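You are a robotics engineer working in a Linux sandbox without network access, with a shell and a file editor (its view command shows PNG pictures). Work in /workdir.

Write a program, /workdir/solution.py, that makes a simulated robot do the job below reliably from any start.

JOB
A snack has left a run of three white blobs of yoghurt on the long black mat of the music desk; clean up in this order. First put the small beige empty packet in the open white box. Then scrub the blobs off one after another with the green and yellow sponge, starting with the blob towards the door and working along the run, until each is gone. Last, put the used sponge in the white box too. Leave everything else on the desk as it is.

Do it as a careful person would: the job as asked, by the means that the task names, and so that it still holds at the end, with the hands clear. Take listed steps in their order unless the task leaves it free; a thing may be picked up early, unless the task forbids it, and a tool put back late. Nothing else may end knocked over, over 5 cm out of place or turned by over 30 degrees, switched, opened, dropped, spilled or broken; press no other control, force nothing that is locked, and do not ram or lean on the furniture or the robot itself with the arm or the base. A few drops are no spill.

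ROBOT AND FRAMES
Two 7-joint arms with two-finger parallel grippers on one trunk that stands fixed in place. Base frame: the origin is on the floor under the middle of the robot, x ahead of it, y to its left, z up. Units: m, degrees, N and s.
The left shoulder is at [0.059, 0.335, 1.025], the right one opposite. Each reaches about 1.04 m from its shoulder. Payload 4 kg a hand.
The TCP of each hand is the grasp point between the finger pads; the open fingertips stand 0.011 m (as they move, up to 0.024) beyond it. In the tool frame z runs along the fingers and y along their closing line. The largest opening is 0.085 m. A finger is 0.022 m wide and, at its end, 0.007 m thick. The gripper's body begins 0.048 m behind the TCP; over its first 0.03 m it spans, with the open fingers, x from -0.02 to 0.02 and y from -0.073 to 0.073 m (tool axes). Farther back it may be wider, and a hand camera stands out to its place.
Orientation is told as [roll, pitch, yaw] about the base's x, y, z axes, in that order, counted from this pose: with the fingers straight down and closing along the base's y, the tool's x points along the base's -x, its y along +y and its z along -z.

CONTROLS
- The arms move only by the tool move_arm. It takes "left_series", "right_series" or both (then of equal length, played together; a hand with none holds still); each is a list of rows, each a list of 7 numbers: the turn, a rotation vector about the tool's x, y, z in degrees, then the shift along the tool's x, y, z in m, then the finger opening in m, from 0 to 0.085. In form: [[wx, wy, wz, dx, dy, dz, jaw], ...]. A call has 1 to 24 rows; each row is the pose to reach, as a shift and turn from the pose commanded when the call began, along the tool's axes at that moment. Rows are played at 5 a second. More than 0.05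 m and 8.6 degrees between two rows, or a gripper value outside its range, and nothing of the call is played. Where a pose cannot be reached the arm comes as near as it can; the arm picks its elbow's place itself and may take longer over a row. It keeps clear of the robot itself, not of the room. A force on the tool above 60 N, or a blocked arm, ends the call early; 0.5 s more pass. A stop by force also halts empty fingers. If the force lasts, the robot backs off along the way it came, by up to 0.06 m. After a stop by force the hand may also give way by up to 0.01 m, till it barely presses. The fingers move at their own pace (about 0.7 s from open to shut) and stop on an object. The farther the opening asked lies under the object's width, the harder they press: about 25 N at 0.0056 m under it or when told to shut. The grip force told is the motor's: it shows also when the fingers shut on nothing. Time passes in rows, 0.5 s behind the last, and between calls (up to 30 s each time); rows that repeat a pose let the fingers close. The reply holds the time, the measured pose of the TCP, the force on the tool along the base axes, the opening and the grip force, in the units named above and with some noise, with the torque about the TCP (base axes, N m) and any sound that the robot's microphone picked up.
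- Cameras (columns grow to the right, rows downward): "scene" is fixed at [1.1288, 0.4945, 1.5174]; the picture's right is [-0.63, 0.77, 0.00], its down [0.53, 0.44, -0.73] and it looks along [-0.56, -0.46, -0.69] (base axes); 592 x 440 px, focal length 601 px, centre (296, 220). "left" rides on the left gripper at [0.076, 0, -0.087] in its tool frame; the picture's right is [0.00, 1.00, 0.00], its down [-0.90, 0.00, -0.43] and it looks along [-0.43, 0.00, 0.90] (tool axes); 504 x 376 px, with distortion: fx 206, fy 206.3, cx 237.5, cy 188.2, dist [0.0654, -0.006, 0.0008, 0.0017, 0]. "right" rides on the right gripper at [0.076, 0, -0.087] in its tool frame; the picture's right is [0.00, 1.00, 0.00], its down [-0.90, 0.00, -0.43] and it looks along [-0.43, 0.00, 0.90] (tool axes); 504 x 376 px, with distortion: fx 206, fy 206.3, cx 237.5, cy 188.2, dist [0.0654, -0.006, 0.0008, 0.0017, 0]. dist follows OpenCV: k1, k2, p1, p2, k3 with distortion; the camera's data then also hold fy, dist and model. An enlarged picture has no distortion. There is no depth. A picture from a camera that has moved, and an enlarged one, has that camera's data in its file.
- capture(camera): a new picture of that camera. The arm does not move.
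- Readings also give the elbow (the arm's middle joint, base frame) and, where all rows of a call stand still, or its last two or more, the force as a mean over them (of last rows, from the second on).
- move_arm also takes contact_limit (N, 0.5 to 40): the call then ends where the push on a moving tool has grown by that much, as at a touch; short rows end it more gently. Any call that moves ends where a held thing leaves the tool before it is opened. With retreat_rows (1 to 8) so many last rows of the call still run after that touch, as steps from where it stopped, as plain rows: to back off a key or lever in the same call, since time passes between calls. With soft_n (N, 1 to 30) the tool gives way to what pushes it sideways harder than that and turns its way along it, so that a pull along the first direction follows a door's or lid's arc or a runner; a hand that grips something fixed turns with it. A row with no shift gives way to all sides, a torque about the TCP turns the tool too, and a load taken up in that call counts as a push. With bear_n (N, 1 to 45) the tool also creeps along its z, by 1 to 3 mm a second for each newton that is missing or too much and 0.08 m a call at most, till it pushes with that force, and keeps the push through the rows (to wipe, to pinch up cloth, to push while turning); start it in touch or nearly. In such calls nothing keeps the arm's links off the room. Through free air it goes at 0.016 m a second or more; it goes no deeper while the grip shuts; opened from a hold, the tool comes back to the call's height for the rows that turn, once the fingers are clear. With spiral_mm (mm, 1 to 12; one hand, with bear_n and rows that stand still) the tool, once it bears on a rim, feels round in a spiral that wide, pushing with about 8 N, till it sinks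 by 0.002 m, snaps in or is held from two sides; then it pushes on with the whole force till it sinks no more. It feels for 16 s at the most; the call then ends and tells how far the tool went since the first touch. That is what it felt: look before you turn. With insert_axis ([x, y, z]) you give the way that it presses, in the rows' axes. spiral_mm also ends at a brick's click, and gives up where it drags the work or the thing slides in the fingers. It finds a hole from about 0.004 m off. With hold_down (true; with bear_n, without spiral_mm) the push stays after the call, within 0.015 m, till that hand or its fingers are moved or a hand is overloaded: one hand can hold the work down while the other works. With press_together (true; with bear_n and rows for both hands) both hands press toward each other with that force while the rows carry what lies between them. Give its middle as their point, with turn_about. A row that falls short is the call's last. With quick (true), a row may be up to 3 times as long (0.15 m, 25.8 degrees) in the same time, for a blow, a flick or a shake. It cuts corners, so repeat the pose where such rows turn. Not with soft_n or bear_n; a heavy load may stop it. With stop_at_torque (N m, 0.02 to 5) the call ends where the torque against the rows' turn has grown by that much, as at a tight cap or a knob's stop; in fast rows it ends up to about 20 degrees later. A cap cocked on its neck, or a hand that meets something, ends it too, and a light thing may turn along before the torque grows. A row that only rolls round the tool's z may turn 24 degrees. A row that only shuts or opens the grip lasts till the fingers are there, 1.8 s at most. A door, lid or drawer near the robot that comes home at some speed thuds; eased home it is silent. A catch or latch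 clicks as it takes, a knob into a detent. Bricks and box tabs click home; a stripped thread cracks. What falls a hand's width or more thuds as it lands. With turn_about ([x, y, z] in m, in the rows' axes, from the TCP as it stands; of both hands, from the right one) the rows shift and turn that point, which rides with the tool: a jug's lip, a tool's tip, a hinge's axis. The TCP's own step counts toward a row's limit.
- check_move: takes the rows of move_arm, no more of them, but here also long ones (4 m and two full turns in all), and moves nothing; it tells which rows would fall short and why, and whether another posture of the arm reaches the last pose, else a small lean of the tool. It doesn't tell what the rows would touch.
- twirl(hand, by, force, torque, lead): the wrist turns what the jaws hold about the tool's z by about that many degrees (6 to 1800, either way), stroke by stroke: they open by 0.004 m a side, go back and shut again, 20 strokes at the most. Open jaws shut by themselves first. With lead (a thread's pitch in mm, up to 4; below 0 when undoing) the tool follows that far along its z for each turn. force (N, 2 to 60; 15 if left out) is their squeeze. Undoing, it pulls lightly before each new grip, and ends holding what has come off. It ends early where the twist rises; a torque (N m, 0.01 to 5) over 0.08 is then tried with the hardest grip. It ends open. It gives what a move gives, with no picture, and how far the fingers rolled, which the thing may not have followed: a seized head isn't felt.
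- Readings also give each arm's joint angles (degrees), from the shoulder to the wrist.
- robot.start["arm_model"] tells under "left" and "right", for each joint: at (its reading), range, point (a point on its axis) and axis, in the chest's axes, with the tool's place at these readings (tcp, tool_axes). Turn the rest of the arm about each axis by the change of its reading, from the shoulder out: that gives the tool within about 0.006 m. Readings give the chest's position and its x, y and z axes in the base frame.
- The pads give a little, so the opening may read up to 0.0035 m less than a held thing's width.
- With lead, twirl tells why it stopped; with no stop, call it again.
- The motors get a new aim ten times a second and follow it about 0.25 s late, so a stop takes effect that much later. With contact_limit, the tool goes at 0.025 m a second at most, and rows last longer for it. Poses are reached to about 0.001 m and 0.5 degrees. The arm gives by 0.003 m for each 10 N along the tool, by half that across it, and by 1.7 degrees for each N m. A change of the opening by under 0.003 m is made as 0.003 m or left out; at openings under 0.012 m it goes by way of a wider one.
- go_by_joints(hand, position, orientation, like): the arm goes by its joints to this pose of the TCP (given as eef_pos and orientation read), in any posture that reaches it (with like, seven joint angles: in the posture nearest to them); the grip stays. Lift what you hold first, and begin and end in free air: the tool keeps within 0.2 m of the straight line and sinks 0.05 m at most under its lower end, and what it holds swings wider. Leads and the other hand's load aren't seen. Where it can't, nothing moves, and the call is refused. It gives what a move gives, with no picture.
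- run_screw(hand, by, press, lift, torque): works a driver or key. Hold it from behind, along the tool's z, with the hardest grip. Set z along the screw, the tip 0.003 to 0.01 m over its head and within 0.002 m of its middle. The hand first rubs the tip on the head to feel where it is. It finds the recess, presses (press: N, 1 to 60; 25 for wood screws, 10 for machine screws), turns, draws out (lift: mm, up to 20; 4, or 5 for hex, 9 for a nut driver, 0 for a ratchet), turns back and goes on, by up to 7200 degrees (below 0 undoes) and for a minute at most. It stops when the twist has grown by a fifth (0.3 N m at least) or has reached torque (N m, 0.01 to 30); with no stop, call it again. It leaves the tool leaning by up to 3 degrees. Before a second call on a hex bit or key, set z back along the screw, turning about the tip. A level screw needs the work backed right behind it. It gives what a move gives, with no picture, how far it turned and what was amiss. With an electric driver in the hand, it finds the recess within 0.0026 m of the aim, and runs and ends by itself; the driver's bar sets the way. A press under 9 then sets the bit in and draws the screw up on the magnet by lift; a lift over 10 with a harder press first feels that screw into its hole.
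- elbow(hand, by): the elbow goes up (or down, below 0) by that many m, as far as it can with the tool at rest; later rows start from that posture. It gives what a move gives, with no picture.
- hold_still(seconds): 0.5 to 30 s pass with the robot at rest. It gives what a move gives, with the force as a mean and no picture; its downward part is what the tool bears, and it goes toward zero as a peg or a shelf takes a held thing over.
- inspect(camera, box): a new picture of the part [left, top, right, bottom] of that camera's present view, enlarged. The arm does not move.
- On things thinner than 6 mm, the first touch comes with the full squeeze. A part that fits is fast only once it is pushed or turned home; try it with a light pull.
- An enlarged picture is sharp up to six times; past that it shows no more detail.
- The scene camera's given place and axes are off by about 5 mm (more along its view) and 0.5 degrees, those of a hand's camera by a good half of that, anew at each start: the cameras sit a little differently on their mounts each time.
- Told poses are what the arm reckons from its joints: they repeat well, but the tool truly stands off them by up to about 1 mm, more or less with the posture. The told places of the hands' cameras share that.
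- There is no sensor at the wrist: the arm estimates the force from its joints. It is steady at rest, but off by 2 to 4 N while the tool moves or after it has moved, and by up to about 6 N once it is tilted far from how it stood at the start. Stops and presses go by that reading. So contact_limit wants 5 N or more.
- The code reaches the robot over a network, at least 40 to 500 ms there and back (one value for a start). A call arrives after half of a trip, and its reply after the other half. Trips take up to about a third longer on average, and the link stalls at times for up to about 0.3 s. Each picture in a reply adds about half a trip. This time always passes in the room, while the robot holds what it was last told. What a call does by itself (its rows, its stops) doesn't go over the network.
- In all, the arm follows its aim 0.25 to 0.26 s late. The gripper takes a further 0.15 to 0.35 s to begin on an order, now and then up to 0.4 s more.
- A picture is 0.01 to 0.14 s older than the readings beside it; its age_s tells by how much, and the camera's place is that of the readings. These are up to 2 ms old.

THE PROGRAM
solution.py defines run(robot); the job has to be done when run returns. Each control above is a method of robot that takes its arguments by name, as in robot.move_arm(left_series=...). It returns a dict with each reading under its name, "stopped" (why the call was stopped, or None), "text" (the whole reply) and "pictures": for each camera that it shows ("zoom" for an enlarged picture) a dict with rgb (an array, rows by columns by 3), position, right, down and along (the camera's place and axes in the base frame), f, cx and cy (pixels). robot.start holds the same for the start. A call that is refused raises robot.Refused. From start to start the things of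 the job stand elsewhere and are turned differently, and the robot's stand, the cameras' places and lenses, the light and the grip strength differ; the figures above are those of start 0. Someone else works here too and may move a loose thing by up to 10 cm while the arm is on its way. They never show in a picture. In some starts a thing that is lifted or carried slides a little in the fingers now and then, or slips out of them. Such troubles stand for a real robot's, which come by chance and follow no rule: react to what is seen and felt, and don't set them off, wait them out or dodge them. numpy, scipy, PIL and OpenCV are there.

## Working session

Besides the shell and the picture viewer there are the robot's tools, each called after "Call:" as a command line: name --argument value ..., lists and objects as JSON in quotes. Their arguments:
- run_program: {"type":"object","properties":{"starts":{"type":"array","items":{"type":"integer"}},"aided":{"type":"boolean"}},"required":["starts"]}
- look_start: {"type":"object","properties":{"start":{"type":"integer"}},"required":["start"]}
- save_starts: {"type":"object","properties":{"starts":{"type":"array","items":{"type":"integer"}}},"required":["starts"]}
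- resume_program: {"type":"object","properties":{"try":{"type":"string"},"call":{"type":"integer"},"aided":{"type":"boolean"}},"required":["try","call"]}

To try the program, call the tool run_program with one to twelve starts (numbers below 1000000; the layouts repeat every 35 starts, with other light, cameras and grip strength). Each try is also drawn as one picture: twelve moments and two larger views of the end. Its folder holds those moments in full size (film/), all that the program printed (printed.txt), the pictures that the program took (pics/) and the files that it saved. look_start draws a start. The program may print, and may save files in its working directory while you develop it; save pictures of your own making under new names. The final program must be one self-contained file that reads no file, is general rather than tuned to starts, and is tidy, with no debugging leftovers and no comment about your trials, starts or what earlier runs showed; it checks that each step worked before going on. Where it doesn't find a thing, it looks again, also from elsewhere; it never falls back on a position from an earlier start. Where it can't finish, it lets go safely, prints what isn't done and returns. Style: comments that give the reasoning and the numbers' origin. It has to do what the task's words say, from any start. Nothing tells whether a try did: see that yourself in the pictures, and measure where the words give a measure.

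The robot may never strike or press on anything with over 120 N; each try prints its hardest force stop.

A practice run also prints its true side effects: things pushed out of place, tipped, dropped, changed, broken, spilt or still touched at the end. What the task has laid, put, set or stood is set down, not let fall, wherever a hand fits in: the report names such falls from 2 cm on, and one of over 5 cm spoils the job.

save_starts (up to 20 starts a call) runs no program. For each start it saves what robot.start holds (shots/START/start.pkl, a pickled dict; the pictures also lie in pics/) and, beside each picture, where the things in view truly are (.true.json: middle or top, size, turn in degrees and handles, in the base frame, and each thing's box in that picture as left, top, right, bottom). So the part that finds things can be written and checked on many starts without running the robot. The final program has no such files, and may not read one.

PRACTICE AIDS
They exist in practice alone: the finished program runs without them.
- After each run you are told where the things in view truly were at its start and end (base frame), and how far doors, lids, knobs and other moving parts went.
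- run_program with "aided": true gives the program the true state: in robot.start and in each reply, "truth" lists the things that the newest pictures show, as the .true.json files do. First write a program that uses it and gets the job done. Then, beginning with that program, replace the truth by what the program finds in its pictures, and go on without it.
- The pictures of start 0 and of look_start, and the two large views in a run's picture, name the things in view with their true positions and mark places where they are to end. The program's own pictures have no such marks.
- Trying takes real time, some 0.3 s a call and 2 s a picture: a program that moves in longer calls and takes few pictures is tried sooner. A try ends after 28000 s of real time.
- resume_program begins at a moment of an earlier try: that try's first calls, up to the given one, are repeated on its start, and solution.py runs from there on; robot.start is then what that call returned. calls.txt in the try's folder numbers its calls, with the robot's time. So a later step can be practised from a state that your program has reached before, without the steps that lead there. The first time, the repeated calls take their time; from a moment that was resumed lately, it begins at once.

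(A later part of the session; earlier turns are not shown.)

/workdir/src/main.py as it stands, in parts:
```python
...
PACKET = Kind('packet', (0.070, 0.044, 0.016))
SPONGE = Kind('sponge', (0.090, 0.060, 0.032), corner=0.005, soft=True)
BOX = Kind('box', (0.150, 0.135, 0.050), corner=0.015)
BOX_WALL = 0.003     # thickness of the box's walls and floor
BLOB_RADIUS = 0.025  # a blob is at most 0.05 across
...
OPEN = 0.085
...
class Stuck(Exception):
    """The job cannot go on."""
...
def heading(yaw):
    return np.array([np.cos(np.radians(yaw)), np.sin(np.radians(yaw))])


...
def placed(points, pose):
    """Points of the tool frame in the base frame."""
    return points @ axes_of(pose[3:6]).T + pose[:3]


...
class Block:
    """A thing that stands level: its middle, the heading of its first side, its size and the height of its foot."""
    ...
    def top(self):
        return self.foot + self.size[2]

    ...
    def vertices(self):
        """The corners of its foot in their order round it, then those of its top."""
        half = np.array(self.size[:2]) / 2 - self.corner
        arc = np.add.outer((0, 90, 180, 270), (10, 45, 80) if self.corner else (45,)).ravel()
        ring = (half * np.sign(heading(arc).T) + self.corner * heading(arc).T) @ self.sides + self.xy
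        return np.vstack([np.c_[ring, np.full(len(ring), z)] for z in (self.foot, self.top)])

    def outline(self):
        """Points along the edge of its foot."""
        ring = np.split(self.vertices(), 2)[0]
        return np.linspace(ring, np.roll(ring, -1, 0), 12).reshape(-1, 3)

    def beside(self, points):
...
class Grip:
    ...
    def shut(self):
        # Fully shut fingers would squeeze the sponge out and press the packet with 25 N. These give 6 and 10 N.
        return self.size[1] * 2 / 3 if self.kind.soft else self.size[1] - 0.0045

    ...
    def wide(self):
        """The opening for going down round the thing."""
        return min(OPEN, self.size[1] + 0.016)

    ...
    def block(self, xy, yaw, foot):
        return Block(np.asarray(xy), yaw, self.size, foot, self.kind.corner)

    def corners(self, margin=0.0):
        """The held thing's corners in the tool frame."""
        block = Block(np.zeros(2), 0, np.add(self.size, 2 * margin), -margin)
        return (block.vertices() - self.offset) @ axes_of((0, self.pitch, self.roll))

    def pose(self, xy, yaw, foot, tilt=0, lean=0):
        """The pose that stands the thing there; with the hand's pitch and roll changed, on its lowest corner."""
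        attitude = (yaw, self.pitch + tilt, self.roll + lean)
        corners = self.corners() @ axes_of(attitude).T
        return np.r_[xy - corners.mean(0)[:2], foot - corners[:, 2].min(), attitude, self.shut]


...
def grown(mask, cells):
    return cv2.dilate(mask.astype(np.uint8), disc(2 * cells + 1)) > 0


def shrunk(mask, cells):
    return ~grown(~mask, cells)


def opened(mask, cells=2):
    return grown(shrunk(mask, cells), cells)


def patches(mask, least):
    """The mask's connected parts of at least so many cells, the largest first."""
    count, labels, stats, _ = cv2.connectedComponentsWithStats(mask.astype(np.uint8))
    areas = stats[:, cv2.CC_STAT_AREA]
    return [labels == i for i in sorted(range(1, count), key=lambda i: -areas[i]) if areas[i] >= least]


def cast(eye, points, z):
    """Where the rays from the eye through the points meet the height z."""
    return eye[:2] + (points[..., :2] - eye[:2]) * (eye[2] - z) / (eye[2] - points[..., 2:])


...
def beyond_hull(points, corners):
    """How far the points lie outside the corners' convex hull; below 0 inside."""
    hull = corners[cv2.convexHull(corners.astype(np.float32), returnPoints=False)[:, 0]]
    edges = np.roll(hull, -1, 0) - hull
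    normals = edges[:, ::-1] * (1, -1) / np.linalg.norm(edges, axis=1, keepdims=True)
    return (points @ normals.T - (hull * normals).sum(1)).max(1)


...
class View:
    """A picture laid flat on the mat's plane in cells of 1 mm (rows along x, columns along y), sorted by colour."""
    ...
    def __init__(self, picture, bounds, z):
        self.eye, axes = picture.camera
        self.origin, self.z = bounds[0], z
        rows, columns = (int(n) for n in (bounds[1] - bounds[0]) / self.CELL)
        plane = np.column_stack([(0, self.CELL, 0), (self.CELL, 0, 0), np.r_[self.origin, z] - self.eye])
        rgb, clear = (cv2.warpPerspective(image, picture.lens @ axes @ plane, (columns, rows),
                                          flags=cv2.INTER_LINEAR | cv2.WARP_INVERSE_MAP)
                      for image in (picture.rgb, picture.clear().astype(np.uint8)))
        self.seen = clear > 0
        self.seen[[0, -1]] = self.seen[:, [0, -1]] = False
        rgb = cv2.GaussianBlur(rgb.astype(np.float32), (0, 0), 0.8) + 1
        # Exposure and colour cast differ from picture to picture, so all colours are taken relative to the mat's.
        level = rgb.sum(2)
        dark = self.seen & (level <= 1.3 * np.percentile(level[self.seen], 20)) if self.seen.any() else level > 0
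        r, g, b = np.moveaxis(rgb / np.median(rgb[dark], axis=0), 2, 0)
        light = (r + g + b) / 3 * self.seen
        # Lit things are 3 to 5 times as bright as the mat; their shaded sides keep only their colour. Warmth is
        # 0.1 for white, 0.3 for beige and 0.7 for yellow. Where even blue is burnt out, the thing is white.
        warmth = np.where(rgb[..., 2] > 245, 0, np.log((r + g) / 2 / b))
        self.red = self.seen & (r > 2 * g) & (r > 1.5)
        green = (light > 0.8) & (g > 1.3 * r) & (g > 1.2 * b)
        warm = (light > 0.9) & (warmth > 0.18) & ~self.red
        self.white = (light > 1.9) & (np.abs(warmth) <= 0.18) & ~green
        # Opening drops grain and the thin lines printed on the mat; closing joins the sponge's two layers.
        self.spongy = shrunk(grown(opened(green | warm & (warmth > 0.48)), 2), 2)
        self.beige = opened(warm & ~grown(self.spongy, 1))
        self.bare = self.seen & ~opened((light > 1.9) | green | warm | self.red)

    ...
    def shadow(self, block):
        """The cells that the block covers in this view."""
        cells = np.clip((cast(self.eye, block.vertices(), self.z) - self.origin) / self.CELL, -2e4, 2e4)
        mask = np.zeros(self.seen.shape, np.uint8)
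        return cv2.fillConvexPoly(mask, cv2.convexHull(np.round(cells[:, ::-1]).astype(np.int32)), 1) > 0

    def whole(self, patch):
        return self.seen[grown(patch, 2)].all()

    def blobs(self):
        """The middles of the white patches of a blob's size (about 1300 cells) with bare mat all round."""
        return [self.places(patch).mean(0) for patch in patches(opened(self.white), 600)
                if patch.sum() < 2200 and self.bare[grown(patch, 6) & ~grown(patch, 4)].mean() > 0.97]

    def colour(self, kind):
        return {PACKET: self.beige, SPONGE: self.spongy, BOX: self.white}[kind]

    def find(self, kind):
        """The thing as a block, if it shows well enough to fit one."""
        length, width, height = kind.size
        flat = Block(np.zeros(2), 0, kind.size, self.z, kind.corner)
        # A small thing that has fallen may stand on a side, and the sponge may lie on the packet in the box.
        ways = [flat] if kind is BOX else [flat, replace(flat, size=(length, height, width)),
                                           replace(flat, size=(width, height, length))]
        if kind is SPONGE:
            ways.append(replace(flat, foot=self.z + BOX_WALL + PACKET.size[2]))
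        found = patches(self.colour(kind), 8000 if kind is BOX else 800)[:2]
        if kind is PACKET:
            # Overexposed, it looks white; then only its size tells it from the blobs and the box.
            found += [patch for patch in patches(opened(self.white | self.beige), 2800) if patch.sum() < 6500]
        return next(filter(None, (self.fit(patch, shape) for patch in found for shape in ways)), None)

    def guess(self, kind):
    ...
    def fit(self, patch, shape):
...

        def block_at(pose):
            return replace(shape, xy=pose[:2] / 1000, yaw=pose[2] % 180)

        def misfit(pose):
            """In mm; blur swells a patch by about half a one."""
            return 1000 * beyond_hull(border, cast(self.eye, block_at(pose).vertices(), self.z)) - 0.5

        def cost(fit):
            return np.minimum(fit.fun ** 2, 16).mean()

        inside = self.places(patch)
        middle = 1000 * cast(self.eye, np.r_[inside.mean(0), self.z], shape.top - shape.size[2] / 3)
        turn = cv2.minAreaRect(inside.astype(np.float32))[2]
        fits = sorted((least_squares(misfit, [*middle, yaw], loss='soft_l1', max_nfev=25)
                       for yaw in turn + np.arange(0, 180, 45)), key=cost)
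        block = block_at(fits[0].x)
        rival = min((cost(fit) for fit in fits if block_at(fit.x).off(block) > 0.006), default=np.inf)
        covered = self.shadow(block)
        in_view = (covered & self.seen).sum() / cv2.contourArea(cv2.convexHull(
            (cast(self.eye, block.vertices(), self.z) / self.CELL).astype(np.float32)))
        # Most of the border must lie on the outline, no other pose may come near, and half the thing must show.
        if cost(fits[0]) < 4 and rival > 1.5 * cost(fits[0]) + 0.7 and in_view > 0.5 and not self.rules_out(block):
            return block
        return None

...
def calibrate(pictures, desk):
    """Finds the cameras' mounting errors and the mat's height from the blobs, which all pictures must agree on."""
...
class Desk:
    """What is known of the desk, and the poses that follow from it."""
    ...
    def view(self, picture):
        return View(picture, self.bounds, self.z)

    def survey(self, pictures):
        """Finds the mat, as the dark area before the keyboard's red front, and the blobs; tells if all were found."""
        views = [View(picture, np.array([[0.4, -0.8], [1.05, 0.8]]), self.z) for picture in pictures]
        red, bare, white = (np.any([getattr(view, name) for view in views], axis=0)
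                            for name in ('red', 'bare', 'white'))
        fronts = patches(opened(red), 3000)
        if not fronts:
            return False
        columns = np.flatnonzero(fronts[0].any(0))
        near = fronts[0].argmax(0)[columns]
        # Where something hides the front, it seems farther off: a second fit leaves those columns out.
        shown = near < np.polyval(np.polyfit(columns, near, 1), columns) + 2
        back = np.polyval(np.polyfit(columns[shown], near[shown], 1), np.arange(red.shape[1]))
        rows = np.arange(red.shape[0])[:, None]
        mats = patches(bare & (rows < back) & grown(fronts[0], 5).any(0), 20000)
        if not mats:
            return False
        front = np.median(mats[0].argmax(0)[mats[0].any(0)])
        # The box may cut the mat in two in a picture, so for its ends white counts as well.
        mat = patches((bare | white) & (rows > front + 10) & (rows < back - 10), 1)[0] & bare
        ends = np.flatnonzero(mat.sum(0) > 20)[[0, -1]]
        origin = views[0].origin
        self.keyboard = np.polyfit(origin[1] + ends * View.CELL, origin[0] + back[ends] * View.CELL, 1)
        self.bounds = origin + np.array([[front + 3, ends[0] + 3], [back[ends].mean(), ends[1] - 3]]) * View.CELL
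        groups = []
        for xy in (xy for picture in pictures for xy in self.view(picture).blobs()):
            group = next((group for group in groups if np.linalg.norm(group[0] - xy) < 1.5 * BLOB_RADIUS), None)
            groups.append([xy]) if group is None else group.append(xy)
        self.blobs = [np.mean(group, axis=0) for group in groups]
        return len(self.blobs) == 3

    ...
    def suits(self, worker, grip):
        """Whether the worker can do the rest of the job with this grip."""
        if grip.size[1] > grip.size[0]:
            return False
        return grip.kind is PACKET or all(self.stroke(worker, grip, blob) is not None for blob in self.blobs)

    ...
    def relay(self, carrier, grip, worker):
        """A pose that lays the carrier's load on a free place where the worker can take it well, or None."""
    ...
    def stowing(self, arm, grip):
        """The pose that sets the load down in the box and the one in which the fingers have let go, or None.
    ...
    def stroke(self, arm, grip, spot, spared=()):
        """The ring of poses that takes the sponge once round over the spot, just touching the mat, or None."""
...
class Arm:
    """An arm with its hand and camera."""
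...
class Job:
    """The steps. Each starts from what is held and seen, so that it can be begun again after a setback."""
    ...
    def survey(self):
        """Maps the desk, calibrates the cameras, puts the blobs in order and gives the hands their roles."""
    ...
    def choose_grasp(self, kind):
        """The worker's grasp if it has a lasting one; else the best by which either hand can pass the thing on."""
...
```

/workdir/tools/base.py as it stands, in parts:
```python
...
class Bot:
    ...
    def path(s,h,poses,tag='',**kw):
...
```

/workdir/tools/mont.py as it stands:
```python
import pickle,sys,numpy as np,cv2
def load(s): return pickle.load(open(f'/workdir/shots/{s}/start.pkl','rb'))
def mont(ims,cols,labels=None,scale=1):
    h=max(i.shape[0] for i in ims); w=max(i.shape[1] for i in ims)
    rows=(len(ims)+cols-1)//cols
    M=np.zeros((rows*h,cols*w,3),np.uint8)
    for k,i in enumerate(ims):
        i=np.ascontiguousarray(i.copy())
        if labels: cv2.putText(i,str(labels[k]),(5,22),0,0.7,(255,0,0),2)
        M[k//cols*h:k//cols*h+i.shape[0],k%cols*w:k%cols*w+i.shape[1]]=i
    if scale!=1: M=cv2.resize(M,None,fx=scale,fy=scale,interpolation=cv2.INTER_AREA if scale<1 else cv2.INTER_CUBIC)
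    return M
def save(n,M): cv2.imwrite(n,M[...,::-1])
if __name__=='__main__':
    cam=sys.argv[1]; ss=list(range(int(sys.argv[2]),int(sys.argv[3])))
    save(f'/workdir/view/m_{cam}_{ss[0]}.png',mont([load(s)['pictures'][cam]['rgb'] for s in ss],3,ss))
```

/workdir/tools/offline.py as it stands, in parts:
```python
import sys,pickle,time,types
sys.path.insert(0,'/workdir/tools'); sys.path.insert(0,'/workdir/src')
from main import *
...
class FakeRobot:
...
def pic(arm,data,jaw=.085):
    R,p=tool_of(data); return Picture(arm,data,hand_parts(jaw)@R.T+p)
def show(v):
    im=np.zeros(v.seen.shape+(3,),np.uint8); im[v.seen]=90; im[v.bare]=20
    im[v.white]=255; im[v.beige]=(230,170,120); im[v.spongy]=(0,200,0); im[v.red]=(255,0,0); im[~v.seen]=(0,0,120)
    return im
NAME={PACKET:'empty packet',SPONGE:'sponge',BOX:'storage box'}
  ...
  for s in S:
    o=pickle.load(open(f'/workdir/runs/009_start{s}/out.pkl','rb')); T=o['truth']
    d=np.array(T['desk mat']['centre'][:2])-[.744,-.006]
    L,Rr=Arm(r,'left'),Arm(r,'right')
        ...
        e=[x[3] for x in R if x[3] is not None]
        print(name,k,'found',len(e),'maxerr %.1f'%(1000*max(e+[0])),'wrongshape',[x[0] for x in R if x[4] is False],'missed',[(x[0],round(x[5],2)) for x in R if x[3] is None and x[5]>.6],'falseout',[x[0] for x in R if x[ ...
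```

View /workdir/view/a.png

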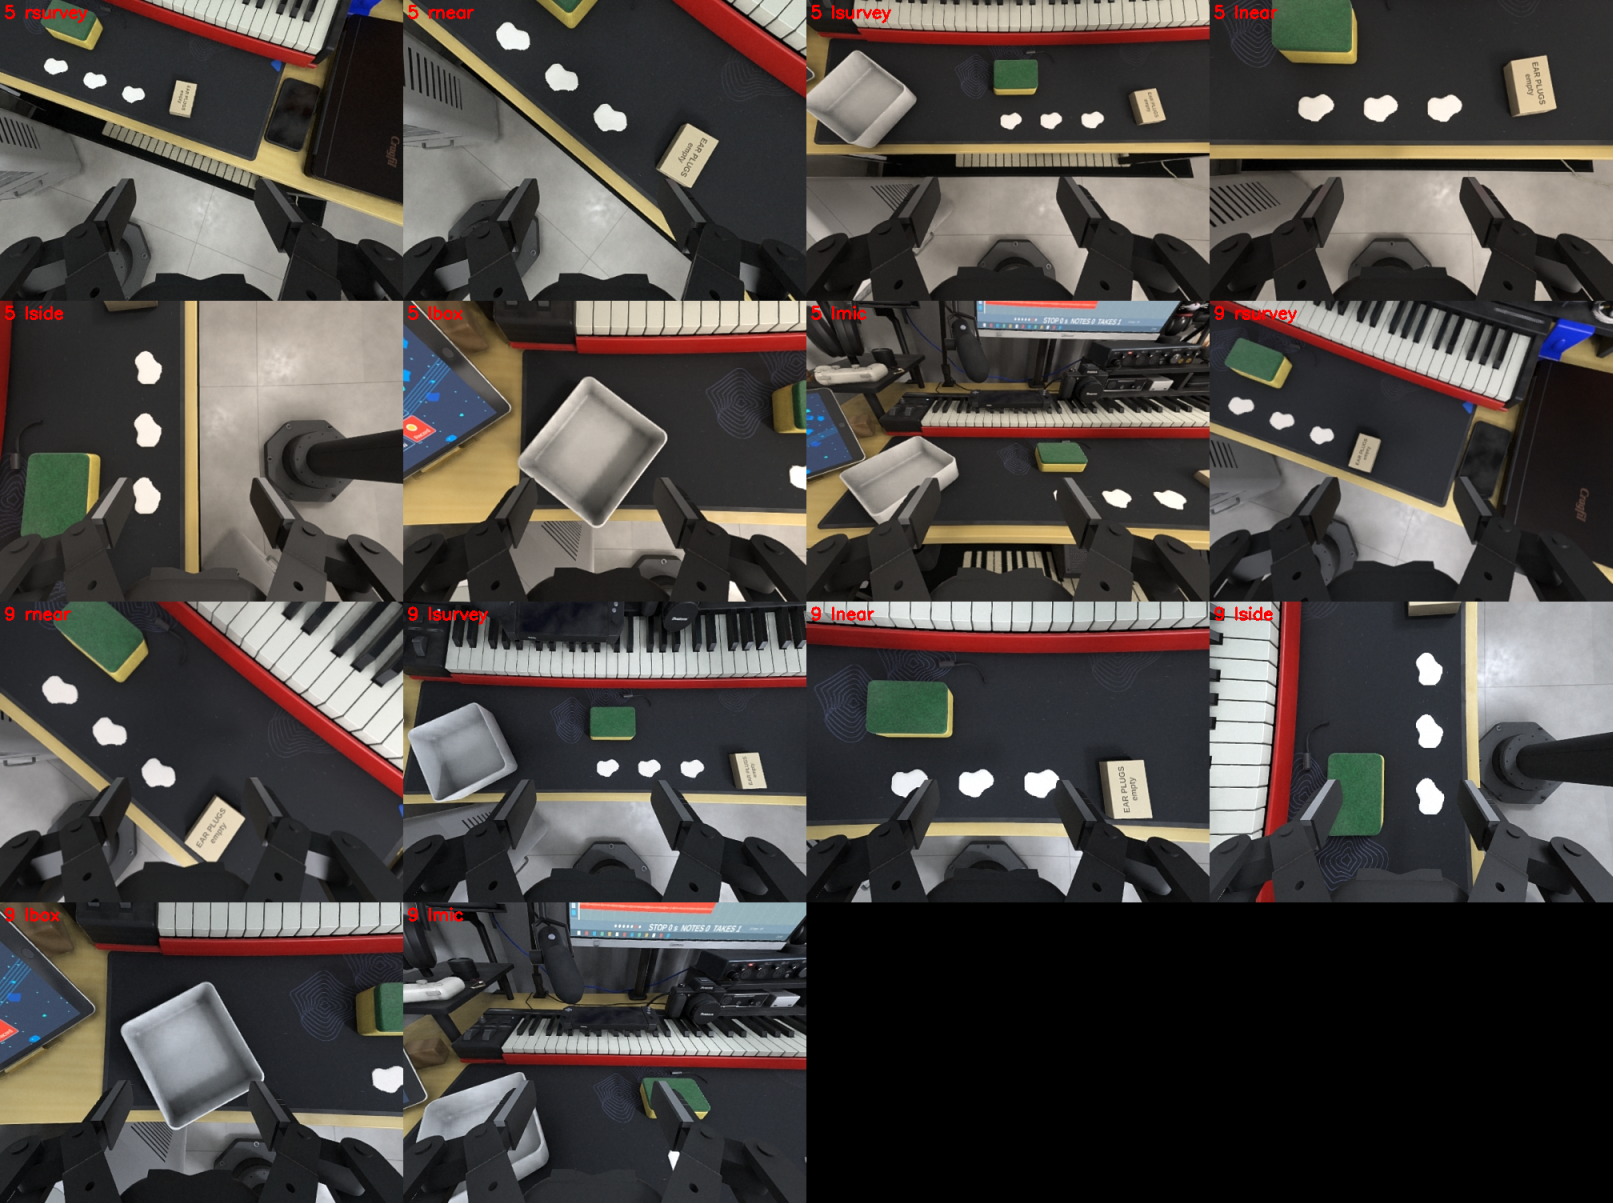

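```bash
cd /workdir && cat > /tmp/t6.py <<'E'
import sys; sys.path.insert(0,'/workdir/tools')
from offline import *
r=FakeRobot(); res={}
for s in S:
    o=pickle.load(open(f'/workdir/runs/009_start{s}/out.pkl','rb')); T=o['truth']
    d=np.array(T['desk mat']['centre'][:2])-[.744,-.006]
    L,Rr=Arm(r,'left'),Arm(r,'right')
    P={k:pic(L if k[0]=='l' else Rr,o[k]) for k in o if k!='truth'}
    desk=Desk(); sv=[P['lsurvey'],P['rsurvey']]; desk.survey(sv); calibrate(sv+[P['rnear'],P['lnear'],P['lside']],desk); desk.survey(sv)
    desk.bounds=np.array([[.620,-.449],[.853,.437]])+d
    for k,p in P.items():
        if k=='door': continue
        v=desk.view(p)
        for kind in NAME:
            tr=T[NAME[kind]]; tb=Block(np.array(tr['centre'][:2]),tr.get('yaw',90),kind.size,.753,kind.corner)
            sh=v.shadow(tb); vis=(sh&v.seen).sum()/max(1,sh.sum())
            if vis<.85: continue
            ps=[q for q in patches(v.colour(kind),800) if (q&sh).any()]
            if not ps: print('nopatch',s,k,kind.name); continue
            patch=ps[0]
            contours = cv2.findContours(patch.astype(np.uint8), cv2.RETR_EXTERNAL, cv2.CHAIN_APPROX_NONE)[0]
            cells = np.vstack(contours)[::2, 0, ::-1]
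            true_edge = (beyond_hull(cells, cells) > -3) & shrunk(v.seen, 2)[cells[:, 0], cells[:, 1]]
            border = v.origin + cells[true_edge] * v.CELL
            def mis(x):
                b=replace(tb,xy=tb.xy+x[:2]/1000,yaw=tb.yaw+x[2])
                return 1000*beyond_hull(border,cast(v.eye,b.vertices(),v.z))-x[3]
            f=least_squares(mis,np.zeros(4),loss='soft_l1')
            res.setdefault((kind.name,k),[]).append((np.linalg.norm(v.eye-[*tb.xy,.753]),f.x[3],np.hypot(*f.x[:2]),np.sqrt(np.minimum(f.fun**2,16).mean())))
for k,a in sorted(res.items()):
    a=np.array(a); print(k,len(a),'dist %.2f'%a[:,0].mean(),'swell',a[:,1].round(1),'shift max %.1f'%a[:,2].max(),'rms max %.1f'%a[:,3].max())
E
python3 /tmp/t6.py
```

```text
('box', 'lbox') 12 dist 0.26 swell [ 0.6  1.1  0.8 -0.3  1.7  0.5  1.3  0.5  1.7  0.1 -0.2 -0.2] shift max 2.1 rms max 1.4
('box', 'lmic') 5 dist 0.35 swell [-0.3  1.2  0.1  1.9 -0.4] shift max 5.6 rms max 1.7
('box', 'lsurvey') 12 dist 0.43 swell [-0.   1.7 -0.  -2.3  1.  -0.3  0.8 -0.4  1.4  0.3 -1.5 -1.2] shift max 6.4 rms max 1.7
('packet', 'lmic') 6 dist 0.52 swell [0.3 1.4 2.  1.2 0.8 0.9] shift max 4.5 rms max 1.4
('packet', 'lnear') 9 dist 0.29 swell [-0.1  0.3 -0.5  0.1 -0.   0.5  0.2  0.5 -0. ] shift max 1.5 rms max 0.9
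('packet', 'lside') 3 dist 0.31 swell [0.3 0.2 0.4] shift max 1.6 rms max 0.6
('packet', 'lsurvey') 11 dist 0.49 swell [ 0.2  0.7 -0.2  1.3  1.2  0.8  1.   1.3  0.4  1.   0.4] shift max 2.0 rms max 1.2
('packet', 'rnear') 7 dist 0.27 swell [0.7 0.2 0.6 1.3 0.8 0.8 0.8] shift max 3.1 rms max 0.5
('packet', 'rsurvey') 12 dist 0.39 swell [2.2 2.7 1.6 1.3 1.8 3.  1.  1.5 3.1 2.5 2.3 2. ] shift max 2.3 rms max 1.0
('sponge', 'lbox') 4 dist 0.34 swell [2.  1.1 1.  1.6] shift max 3.2 rms max 1.0
('sponge', 'lmic') 5 dist 0.44 swell [ 0.1  0.7  0.7  0.4 -0.7] shift max 4.3 rms max 1.5
('sponge', 'lnear') 12 dist 0.28 swell [1.5 2.1 2.2 1.5 1.6 0.7 1.9 1.7 2.2 1.5 1.6 1.8] shift max 3.4 rms max 1.1
('sponge', 'lside') 7 dist 0.27 swell [1.8 1.3 2.4 1.8 2.1 2.6 0.8] shift max 2.6 rms max 1.0
('sponge', 'lsurvey') 12 dist 0.41 swell [1.8 3.  2.6 2.5 2.6 2.5 2.9 2.8 3.  1.9 2.7 2.7] shift max 2.4 rms max 1.5
('sponge', 'rnear') 2 dist 0.31 swell [0.8 1.5] shift max 2.9 rms max 1.1
('sponge', 'rsurvey') 12 dist 0.50 swell [1.5 2.4 0.9 1.4 2.  2.2 1.3 1.  2.8 2.2 1.4 1.4] shift max 5.9 rms max 1.4
```

```bash
cd /workdir && python3 - <<'E'
s=open('src/main.py').read()
def rep(a,b,n=1):
    global s
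    assert s.count(a)==n,(s.count(a),a)
    s=s.replace(a,b)
rep('''        """The corners of its foot in their order round it, then those of its top."""
        half = np.array(self.size[:2]) / 2 - self.corner
        arc = np.add.outer((0, 90, 180, 270), (10, 45, 80) if self.corner else (45,)).ravel()
        ring = (half * np.sign(heading(arc).T) + self.corner * heading(arc).T) @ self.sides + self.xy
        return np.vstack([np.c_[ring, np.full(len(ring), z)] for z in (self.foot, self.top)])

    def outline(self):
        """Points along the edge of its foot."""
        ring = np.split(self.vertices(), 2)[0]
        return np.linspace(ring, np.roll(ring, -1, 0), 12).reshape(-1, 3)
''','''        """The corners of its foot in their order round it, then those of its top. A rounded thing has a smaller foot."""
        half = np.array(self.size[:2]) / 2 - self.corner
        arc = heading(np.add.outer((0, 90, 180, 270), (10, 45, 80) if self.corner else (45,)).ravel()).T
        return np.vstack([np.c_[(half * np.sign(arc) + radius * arc) @ self.sides + self.xy, np.full(len(arc), z)]
                          for radius, z in ((0.75 * self.corner, self.foot), (self.corner, self.top))])

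    def outline(self):
        """Points round its widest part, at the height of its foot."""
        ring = np.split(self.vertices(), 2)[1] - (0, 0, self.size[2])
        return np.linspace(ring, np.roll(ring, -1, 0), 12).reshape(-1, 3)
''')
rep("green = (light > 0.8) &","green = (light > 0.5) &")
rep('''        # A small thing that has fallen may stand on a side, and the sponge may lie on the packet in the box.
        ways = [flat] if kind is BOX else [flat, replace(flat, size=(length, height, width)),
                                           replace(flat, size=(width, height, length))]
        if kind is SPONGE:
            ways.append(replace(flat, foot=self.z + BOX_WALL + PACKET.size[2]))
''','''        # A small thing that has fallen may stand on a side.
        ways = [flat] if kind is BOX else [flat, replace(flat, size=(length, height, width)),
                                           replace(flat, size=(width, height, length))]
''')
rep('''        def block_at(pose):
            return replace(shape, xy=pose[:2] / 1000, yaw=pose[2] % 180)

        def misfit(pose):
            """In mm; blur swells a patch by about half a one."""
            return 1000 * beyond_hull(border, cast(self.eye, block_at(pose).vertices(), self.z)) - 0.5
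''','''        def block_at(pose):
            return replace(shape, xy=pose[:2] / 1000, yaw=pose[2] % 180)

        def misfit(pose):
            """In mm. Blur swells a patch by 1 mm, give or take 2; the last unknown stands for that."""
            beyond = 1000 * beyond_hull(border, cast(self.eye, block_at(pose).vertices(), self.z))
            return np.r_[beyond - 1 - 2 * np.tanh(pose[3]), np.full(8, pose[3])]
''')
rep("[*middle, yaw], loss","[*middle, yaw, 0], loss")
rep("if cost(fits[0]) < 4 and","if cost(fits[0]) < 3 and")
rep('''        red, bare, white = (np.any([getattr(view, name) for view in views], axis=0)
                            for name in ('red', 'bare', 'white'))
''','''        red, bare, yellow = (np.any([getattr(view, name) for view in views], axis=0)
                             for name in ('red', 'bare', 'spongy'))
''')
rep('''        front = np.median(mats[0].argmax(0)[mats[0].any(0)])
        # The box may cut the mat in two in a picture, so for its ends white counts as well.
        mat = patches((bare | white) & (rows > front + 10) & (rows < back - 10), 1)[0] & bare
        ends = np.flatnonzero(mat.sum(0) > 20)[[0, -1]]
''','''        front = int(np.median(mats[0].argmax(0)[mats[0].any(0)]))
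        # Dark things adjoin the mat, so its ends are told by the desk's yellow wood, where that runs back past it.
        wood = [patch[front + 15:].any(0) for patch in patches(opened(yellow & (rows < back), 8), 1000)
                if patch[:front].any()]
        sides = np.flatnonzero(np.any([np.zeros(len(back)), *wood], axis=0))
        after = np.searchsorted(sides, np.argwhere(mats[0])[:, 1].mean())
        if not 0 < after < len(sides):
            return False
        ends = sides[after - 1:after + 1]
''')
rep('''        groups = []
        for xy in (xy for picture in pictures for xy in self.view(picture).blobs()):
            group = next((group for group in groups if np.linalg.norm(group[0] - xy) < 1.5 * BLOB_RADIUS), None)
            groups.append([xy]) if group is None else group.append(xy)
        self.blobs = [np.mean(group, axis=0) for group in groups]
''','''        sights = np.reshape([xy for picture in pictures for xy in self.view(picture).blobs()], (-1, 2))
        same = np.linalg.norm(sights[:, None] - sights, axis=2) < 1.5 * BLOB_RADIUS
        self.blobs = [sights[group].mean(0) for group in np.unique(same, axis=0)]
''')
open('src/main.py','w').write(s)
E
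python3 tools/offline.py
```

```text
0 True True door -42 z 0.753 0.753 bounds [ 0.622 -0.468  0.857  0.441] kb [0.851 0.857 0.864] blobs [-0.2 -1.  -0.1 -0.9  0.  -0.8] t 0.7
2 True True door -42 z 0.753 0.753 bounds [ 0.623 -0.453  0.858  0.439] kb [0.852 0.858 0.863] blobs [-0.5 -1.5 -0.4 -1.1 -0.2 -0.7] t 0.6Traceback (most recent call last):
  File "/workdir/tools/offline.py", line 27, in <module>
    sv=[P['lsurvey'],P['rsurvey']]; ok=desk.survey(sv); calibrate(sv,desk); z1=desk.z; desk.survey(sv)
                                                        ~~~~~~~~~^^^^^^^^^
  File "/workdir/src/main.py", line 406, in calibrate
    for xy in desk.view(picture).blobs():
              ~~~~~~~~~^^^^^^^^^
  File "/workdir/src/main.py", line 448, in view
    return View(picture, self.bounds, self.z)
  File "/workdir/src/main.py", line 289, in __init__
    self.origin, self.z = bounds[0], z
                          ~~~~~~^^^
TypeError: 'NoneType' object is not subscriptable
```

```bash
cd /workdir && cat > /tmp/t7.py <<'E'
import sys; sys.path.insert(0,'/workdir/tools')
from offline import *
r=FakeRobot(); ims=[];lab=[]
for s in eval(sys.argv[1]):
    o=pickle.load(open(f'/workdir/runs/009_start{s}/out.pkl','rb')); T=o['truth']
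    L,Rr=Arm(r,'left'),Arm(r,'right')
    for k in ('lsurvey','rsurvey'):
        p=pic(L if k[0]=='l' else Rr,o[k]); v=View(p,np.array([[0.5, -0.8], [0.95, 0.8]]),.753)
        ims.append(show(v)[::-1,::-1]); lab.append(f'{s} {k}')
mont.save('view/a.png',mont.mont(ims,2,lab,.5))
E
python3 /tmp/t7.py "[0,5,9,25]"
```

```text
(no output)
```

View /workdir/view/a.png

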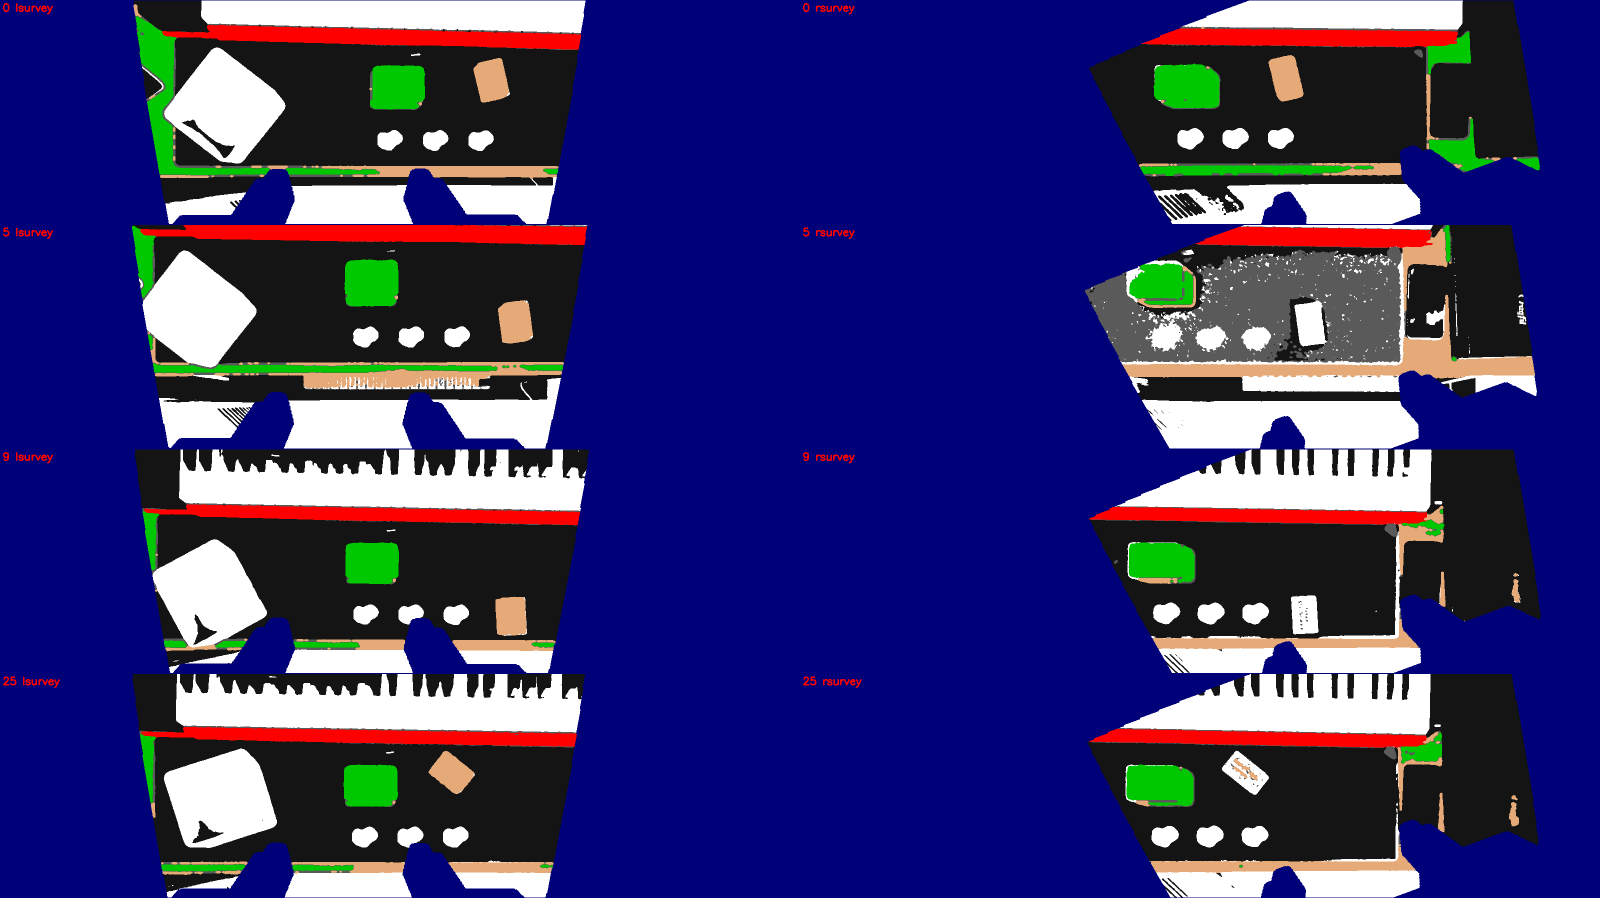

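```bash
cd /workdir && python3 - <<'E'
s=open('src/main.py').read()
def rep(a,b,n=1):
    global s
    assert s.count(a)==n,(s.count(a),a)
    s=s.replace(a,b)
rep("level <= 1.3 * np.percentile(level[self.seen], 20)","level <= 2 * np.percentile(level[self.seen], 25)")
rep('''        self.spongy = shrunk(grown(opened(green | warm & (warmth > 0.48)), 2), 2)
''','''        self.green = opened(green)
        self.spongy = shrunk(grown(opened(green | warm & (warmth > 0.45)), 2), 2)
''')
rep("np.array([[0.4, -0.8], [1.05, 0.8]])","np.array([[0.45, -0.62], [1.0, 0.62]])")
rep('''        red, bare, yellow = (np.any([getattr(view, name) for view in views], axis=0)
                             for name in ('red', 'bare', 'spongy'))
''','''        red, bare, green, spongy = (np.any([getattr(view, name) for view in views], axis=0)
                                    for name in ('red', 'bare', 'green', 'spongy'))
''')
rep('''        # Dark things adjoin the mat, so its ends are told by the desk's yellow wood, where that runs back past it.
        wood = [patch[front + 15:].any(0) for patch in patches(opened(yellow & (rows < back), 8), 1000)
                if patch[:front].any()]
        sides = np.flatnonzero(np.any([np.zeros(len(back)), *wood], axis=0))
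''','''        # Dark things adjoin the mat, so its ends are told by the desk's wood: a yellow with no green next to it.
        wood = opened(spongy & ~grown(green, 40) & (rows > front + 10) & (rows < back), 4)
        sides = np.flatnonzero(wood.sum(0) > 20)
''')
rep("np.array([[front + 3, ends[0] + 3], [back[ends].mean(), ends[1] - 3]])","np.array([[front + 3, ends[0] + 10], [back[ends].mean(), ends[1] - 8]])")
open('src/main.py','w').write(s)
E
python3 tools/offline.py; python3 /tmp/t7.py "[0,5,9,25]"
```

```text
0 True True door -42 z 0.753 0.753 bounds [ 0.622 -0.445  0.858  0.434] kb [0.852 0.858 0.864] blobs [-0.2 -1.  -0.1 -0.9  0.  -0.9] t 0.7
2 True True door -42 z 0.753 0.753 bounds [ 0.623 -0.444  0.858  0.434] kb [0.852 0.858 0.864] blobs [-0.5 -1.5 -0.4 -1.  -0.2 -0.6] t 0.7
5 True True door -40 z 0.753 0.753 bounds [ 0.625 -0.446  0.861  0.438] kb [0.855 0.862 0.868] blobs [2.  0.3 2.2 0.8 2.4 1.4] t 0.7
9 True True door -42 z 0.753 0.753 bounds [ 0.622 -0.442  0.855  0.431] kb [0.849 0.855 0.861] blobs [-1.1  0.1 -1.   0.1 -0.9 -0.2] t 0.6
11 True True door -41 z 0.753 0.753 bounds [ 0.623 -0.447  0.86   0.435] kb [0.853 0.861 0.868] blobs [ 1.1 -1.8  1.2 -1.4  1.3 -1. ] t 0.7
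14 True True door -41 z 0.753 0.753 bounds [ 0.623 -0.441  0.857  0.432] kb [0.851 0.857 0.863] blobs [-0.2  0.3 -0.3  0.3 -0.2  0.2] t 0.7
15 True True door -42 z 0.753 0.753 bounds [ 0.623 -0.445  0.858  0.434] kb [0.852 0.858 0.863] blobs [ 0.  -1.1  0.  -0.9  0.1 -1. ] t 0.7
16 True True door -41 z 0.753 0.753 bounds [ 0.623 -0.444  0.857  0.432] kb [0.851 0.857 0.864] blobs [ 0.3 -1.3  0.2 -1.3  0.2 -1.2] t 0.7
18 True True door -41 z 0.753 0.753 bounds [ 0.624 -0.445  0.859  0.437] kb [0.853 0.859 0.866] blobs [ 1.3 -1.5  1.3 -1.3  1.3 -1.1] t 0.7
23 True True door -42 z 0.753 0.753 bounds [ 0.623 -0.446  0.859  0.432] kb [0.854 0.859 0.865] blobs [ 0.7 -1.5  0.8 -1.3  1.  -1.2] t 0.7
25 True True door -42 z 0.753 0.753 bounds [ 0.623 -0.441  0.856  0.43 ] kb [0.85  0.856 0.861] blobs [-0.2  0.4 -0.3  0.2 -0.4  0. ] t 0.7
30 True True door -42 z 0.753 0.753 bounds [ 0.624 -0.444  0.858  0.432] kb [0.852 0.859 0.865] blobs [ 0.7 -1.3  0.8 -1.2  0.9 -0.9] t 0.7
packet rsurvey found 12 maxerr 2.6 wrongshape [] missed [] falseout [] t 0.05
packet rnear found 10 maxerr 402.7 wrongshape [] missed [] falseout [] t 0.13
packet lsurvey found 12 maxerr 3.9 wrongshape [] missed [] falseout [] t 0.05
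packet lnear found 11 maxerr 2.2 wrongshape [] missed [] falseout [] t 0.13
packet lside found 5 maxerr 5.4 wrongshape [] missed [] falseout [] t 0.13
packet lbox found 0 maxerr 0.0 wrongshape [] missed [] falseout [] t 0.00
packet lmic found 6 maxerr 5.2 wrongshape [] missed [] falseout [] t 0.04
sponge rsurvey found 12 maxerr 6.0 wrongshape [] missed [] falseout [] t 0.06
sponge rnear found 9 maxerr 5.0 wrongshape [] missed [] falseout [] t 0.16
sponge lsurvey found 12 maxerr 3.2 wrongshape [] missed [] falseout [] t 0.06
sponge lnear found 12 maxerr 4.8 wrongshape [] missed [] falseout [] t 0.05
sponge lside found 10 maxerr 3.9 wrongshape [] missed [] falseout [] t 0.14
sponge lbox found 8 maxerr 4.6 wrongshape [] missed [] falseout [] t 0.14
sponge lmic found 10 maxerr 5.1 wrongshape [] missed [] falseout [] t 0.28
box rsurvey found 0 maxerr 0.0 wrongshape [] missed [] falseout [] t 0.05
box rnear found 0 maxerr 0.0 wrongshape [] missed [] falseout [] t 0.00
box lsurvey found 11 maxerr 4.8 wrongshape [] missed [(30, np.float64(0.99))] falseout [] t 0.05
box lnear found 0 maxerr 0.0 wrongshape [] missed [(2, np.float64(0.65))] falseout [] t 0.05
box lside found 0 maxerr 0.0 wrongshape [] missed [] falseout [] t 0.00
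box lbox found 12 maxerr 2.4 wrongshape [] missed [] falseout [] t 0.05
box lmic found 9 maxerr 4.9 wrongshape [] missed [] falseout [] t 0.05
```

```bash
cd /workdir && sed -i "s/'maxerr %.1f'%(1000\*max(e+\[0\]))/'maxerr %.1f'%(1000*max(e+[0])),[x[0] for x in R if x[3] and x[3]>.01]/" tools/offline.py && python3 tools/offline.py | grep "packet rnear"; python3 /tmp/t5.py "[(30,'lsurvey',BOX),(2,'lnear',BOX),(5,'lsurvey',BOX),(25,'lbox',BOX),(0,'lnear',SPONGE),(5,'lside',SPONGE)]"
```

```text
packet rnear found 10 maxerr 402.7 [2] wrongshape [] missed [] falseout [] t 0.14
```

View /workdir/view/a.png

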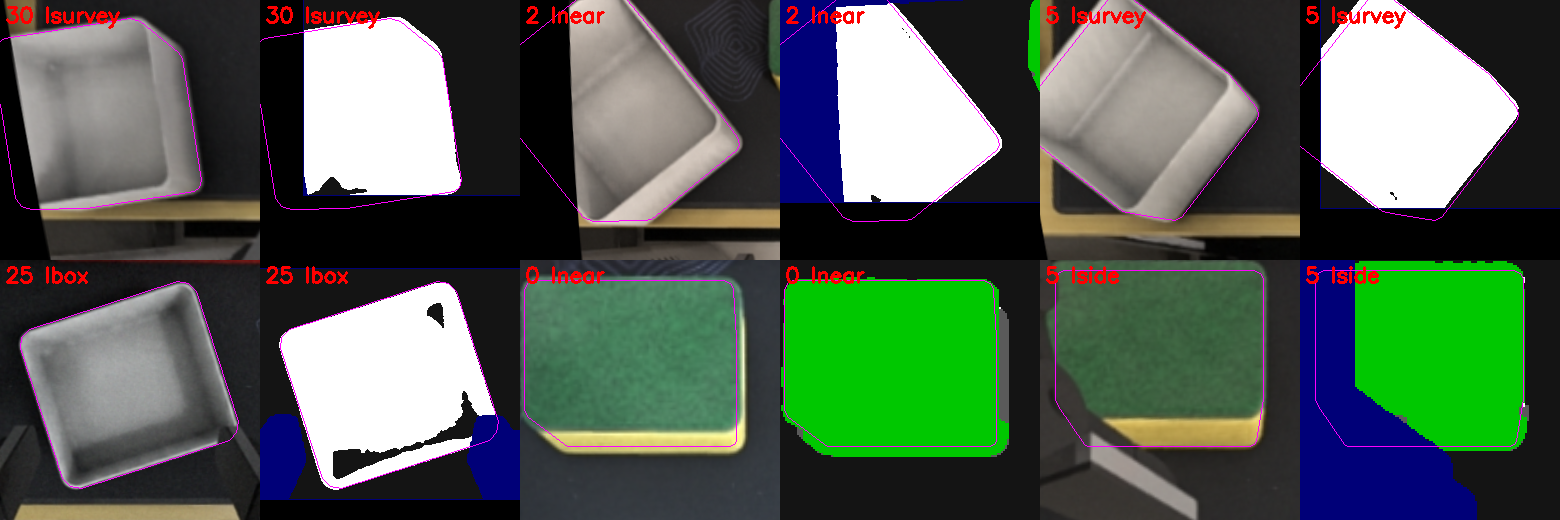

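```bash
cd /workdir && python3 - <<'E'
s=open('src/main.py').read()
def rep(a,b,n=1):
    global s
    assert s.count(a)==n,(s.count(a),a)
    s=s.replace(a,b)
rep("(0.090, 0.060, 0.032)","(0.094, 0.064, 0.032)")
rep("self.size[1] * 2 / 3 if","self.size[1] * 0.625 if")
rep("min(OPEN, self.size[1] + 0.016)","min(OPEN, self.size[1] + 0.02)")
rep('''            found += [patch for patch in patches(opened(self.white | self.beige), 2800) if patch.sum() < 6500]
''','''            found += [patch for patch in patches(opened(self.white | self.beige), 2800)
                      if patch.sum() < 6500 and self.whole(patch)]
''')
open('src/main.py','w').write(s)
E
ls shots/0/pics; python3 - <<'E'
import json,glob
f=sorted(glob.glob('/workdir/shots/0/pics/*.true.json'))
for x in f:
    d=json.load(open(x)); print(x,type(d), list(d)[:5] if isinstance(d,dict) else [t['name'] for t in d][:6])
E
cat > tools/plan.py <<'E'
import sys,json,glob; sys.path.insert(0,'/workdir/tools')
from offline import *
def truth(s):
    T={}
    for f in glob.glob(f'/workdir/shots/{s}/pics/*.true.json'):
        d=json.load(open(f)); d=d if isinstance(d,list) else d.get('things',d)
        for t in d: T[t['name']]=t
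    return T
def setup(s):
    T=truth(s); r=FakeRobot(); r.start=mont.load(s); job=Job(r); desk=job.desk
    d=np.array(T['desk mat']['centre'][:2])-[.744,-.006]
    desk.bounds=np.array([[.623,-.445],[.858,.434]])+d; desk.keyboard=np.array([.02,.858+d[0]-.02*d[1]])
    desk.blobs=[np.array(b)+d for b in ([.67,-.16],[.67,-.07],[.67,.02])]
    for kind in NAME:
        tr=T[NAME[kind]]; desk.things[kind]=Block(np.array(tr['centre'][:2]),tr.get('yaw',90),kind.size,.753,kind.corner); desk.seen_from[kind]=.3
    return job,d
def lies(grip,pose,foot):
    c=placed(grip.corners(),pose); return grip.block(c.mean(0)[:2],pose[3],foot)
def fetch(job,kind,log):
    desk=job.desk
    for _ in range(3):
        arm,grip,pose=job.choose_grasp(kind); del desk.things[kind]
        log.append(f'{arm.name[0]}:{kind.name[0]} y{pose[3]:.0f} p{grip.pitch} r{grip.roll} w{grip.size[1]*1000:.0f}')
        if arm is job.worker and desk.suits(arm,grip): return grip
        p=desk.relay(arm,grip,job.worker); desk.things[kind]=lies(grip,p,.753); log.append(f'-> {desk.things[kind].xy.round(2)} y{p[3]:.0f}')
def stow(job,grip,log):
    desk=job.desk; p=desk.stowing(job.worker,grip)
    if p is None: raise Stuck('nostow '+grip.kind.name)
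    b=lies(grip,p[0],.756); desk.things[grip.kind]=b; low=placed(grip.corners(),p[0])[:,2].min()
    log.append(f'box y{p[0][3]:.0f} dp{p[0][4]-grip.pitch:.0f} dr{p[0][5]-grip.roll:.0f} off{1000*np.linalg.norm(b.xy-desk.things[BOX].xy):.0f}'+(' STACK' if low>.76 else ''))
def sim(job):
    log=[]; desk=job.desk
    try:
        stow(job,fetch(job,PACKET,log),log); g=fetch(job,SPONGE,log)
        while desk.blobs:
            ring=desk.stroke(job.worker,g,desk.blobs[0],desk.blobs[1:]); m=np.mean(ring,0)
            log.append(f's{m[3]:.0f}/{1000*np.linalg.norm(lies(g,m,.753).xy-desk.blobs[0]):.0f}/{1000*np.linalg.norm((ring[0]-m)[:2]):.0f}'); desk.blobs.pop(0)
        stow(job,g,log)
    except Stuck as e: log.append('STUCK '+str(e))
    return log
if __name__=='__main__':
    for s in eval(sys.argv[1]):
        job,d=setup(s); t=time.time(); log=sim(job)
        print(s,d.round(2),'%.1fs'%(time.time()-t),' | '.join(log),flush=True)
E
timeout 550 python3 tools/plan.py "range(35)"
```

```text
000_left.json
000_left.png
000_left.true.json
000_right.json
000_right.png
000_right.true.json
000_scene.json
000_scene.png
000_scene.true.json
/workdir/shots/0/pics/000_left.true.json <class 'dict'> ['time_s', 'things']
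/workdir/shots/0/pics/000_right.true.json <class 'dict'> ['time_s', 'things']
/workdir/shots/0/pics/000_scene.true.json <class 'dict'> ['time_s', 'things']
0 [0. 0.] 0.4s r:p y-167 p20 r0 w44 | -> [0.68 0.12] y-200 | l:p y160 p15 r0 w44 | box y232 dp0 dr10 off30 | l:s y90 p35 r0 w64 | s160/0/14 | s160/0/14 | s160/0/14 | box y232 dp-10 dr0 off33
1 [0. 0.] 0.2s l:p y105 p35 r0 w44 | box y188 dp-5 dr10 off30 | l:s y90 p35 r0 w64 | s160/0/14 | s160/0/14 | s160/0/14 | box y188 dp-10 dr0 off33Traceback (most recent call last):
  File "/workdir/tools/plan.py", line 43, in <module>
    job,d=setup(s); t=time.time(); log=sim(job)
          ~~~~~^^^
  File "/workdir/tools/plan.py", line 11, in setup
    d=np.array(T['desk mat']['centre'][:2])-[.744,-.006]
               ~^^^^^^^^^^^^
KeyError: 'desk mat'
```

```bash
cd /workdir && python3 - <<'E'
import sys; sys.path.insert(0,'tools')
from plan import *
for s in range(35):
    T=truth(s); print(s,[k for k in ('desk mat','sponge','empty packet','storage box') if k not in T],end='; ')
E
```

```text
0 []; 1 []; 2 ['desk mat']; 3 []; 4 ['desk mat']; 5 ['desk mat']; 6 []; 7 []; 8 []; 9 []; 10 ['desk mat']; 11 ['desk mat']; 12 []; 13 ['desk mat']; 14 ['desk mat']; 15 ['desk mat']; 16 []; 17 []; 18 []; 19 []; 20 []; 21 ['desk mat']; 22 []; 23 ['desk mat']; 24 ['desk mat']; 25 ['desk mat']; 26 ['desk mat']; 27 ['desk mat']; 28 ['desk mat']; 29 ['desk mat']; 30 ['desk mat']; 31 []; 32 ['desk mat']; 33 ['desk mat']; 34 []; 
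```

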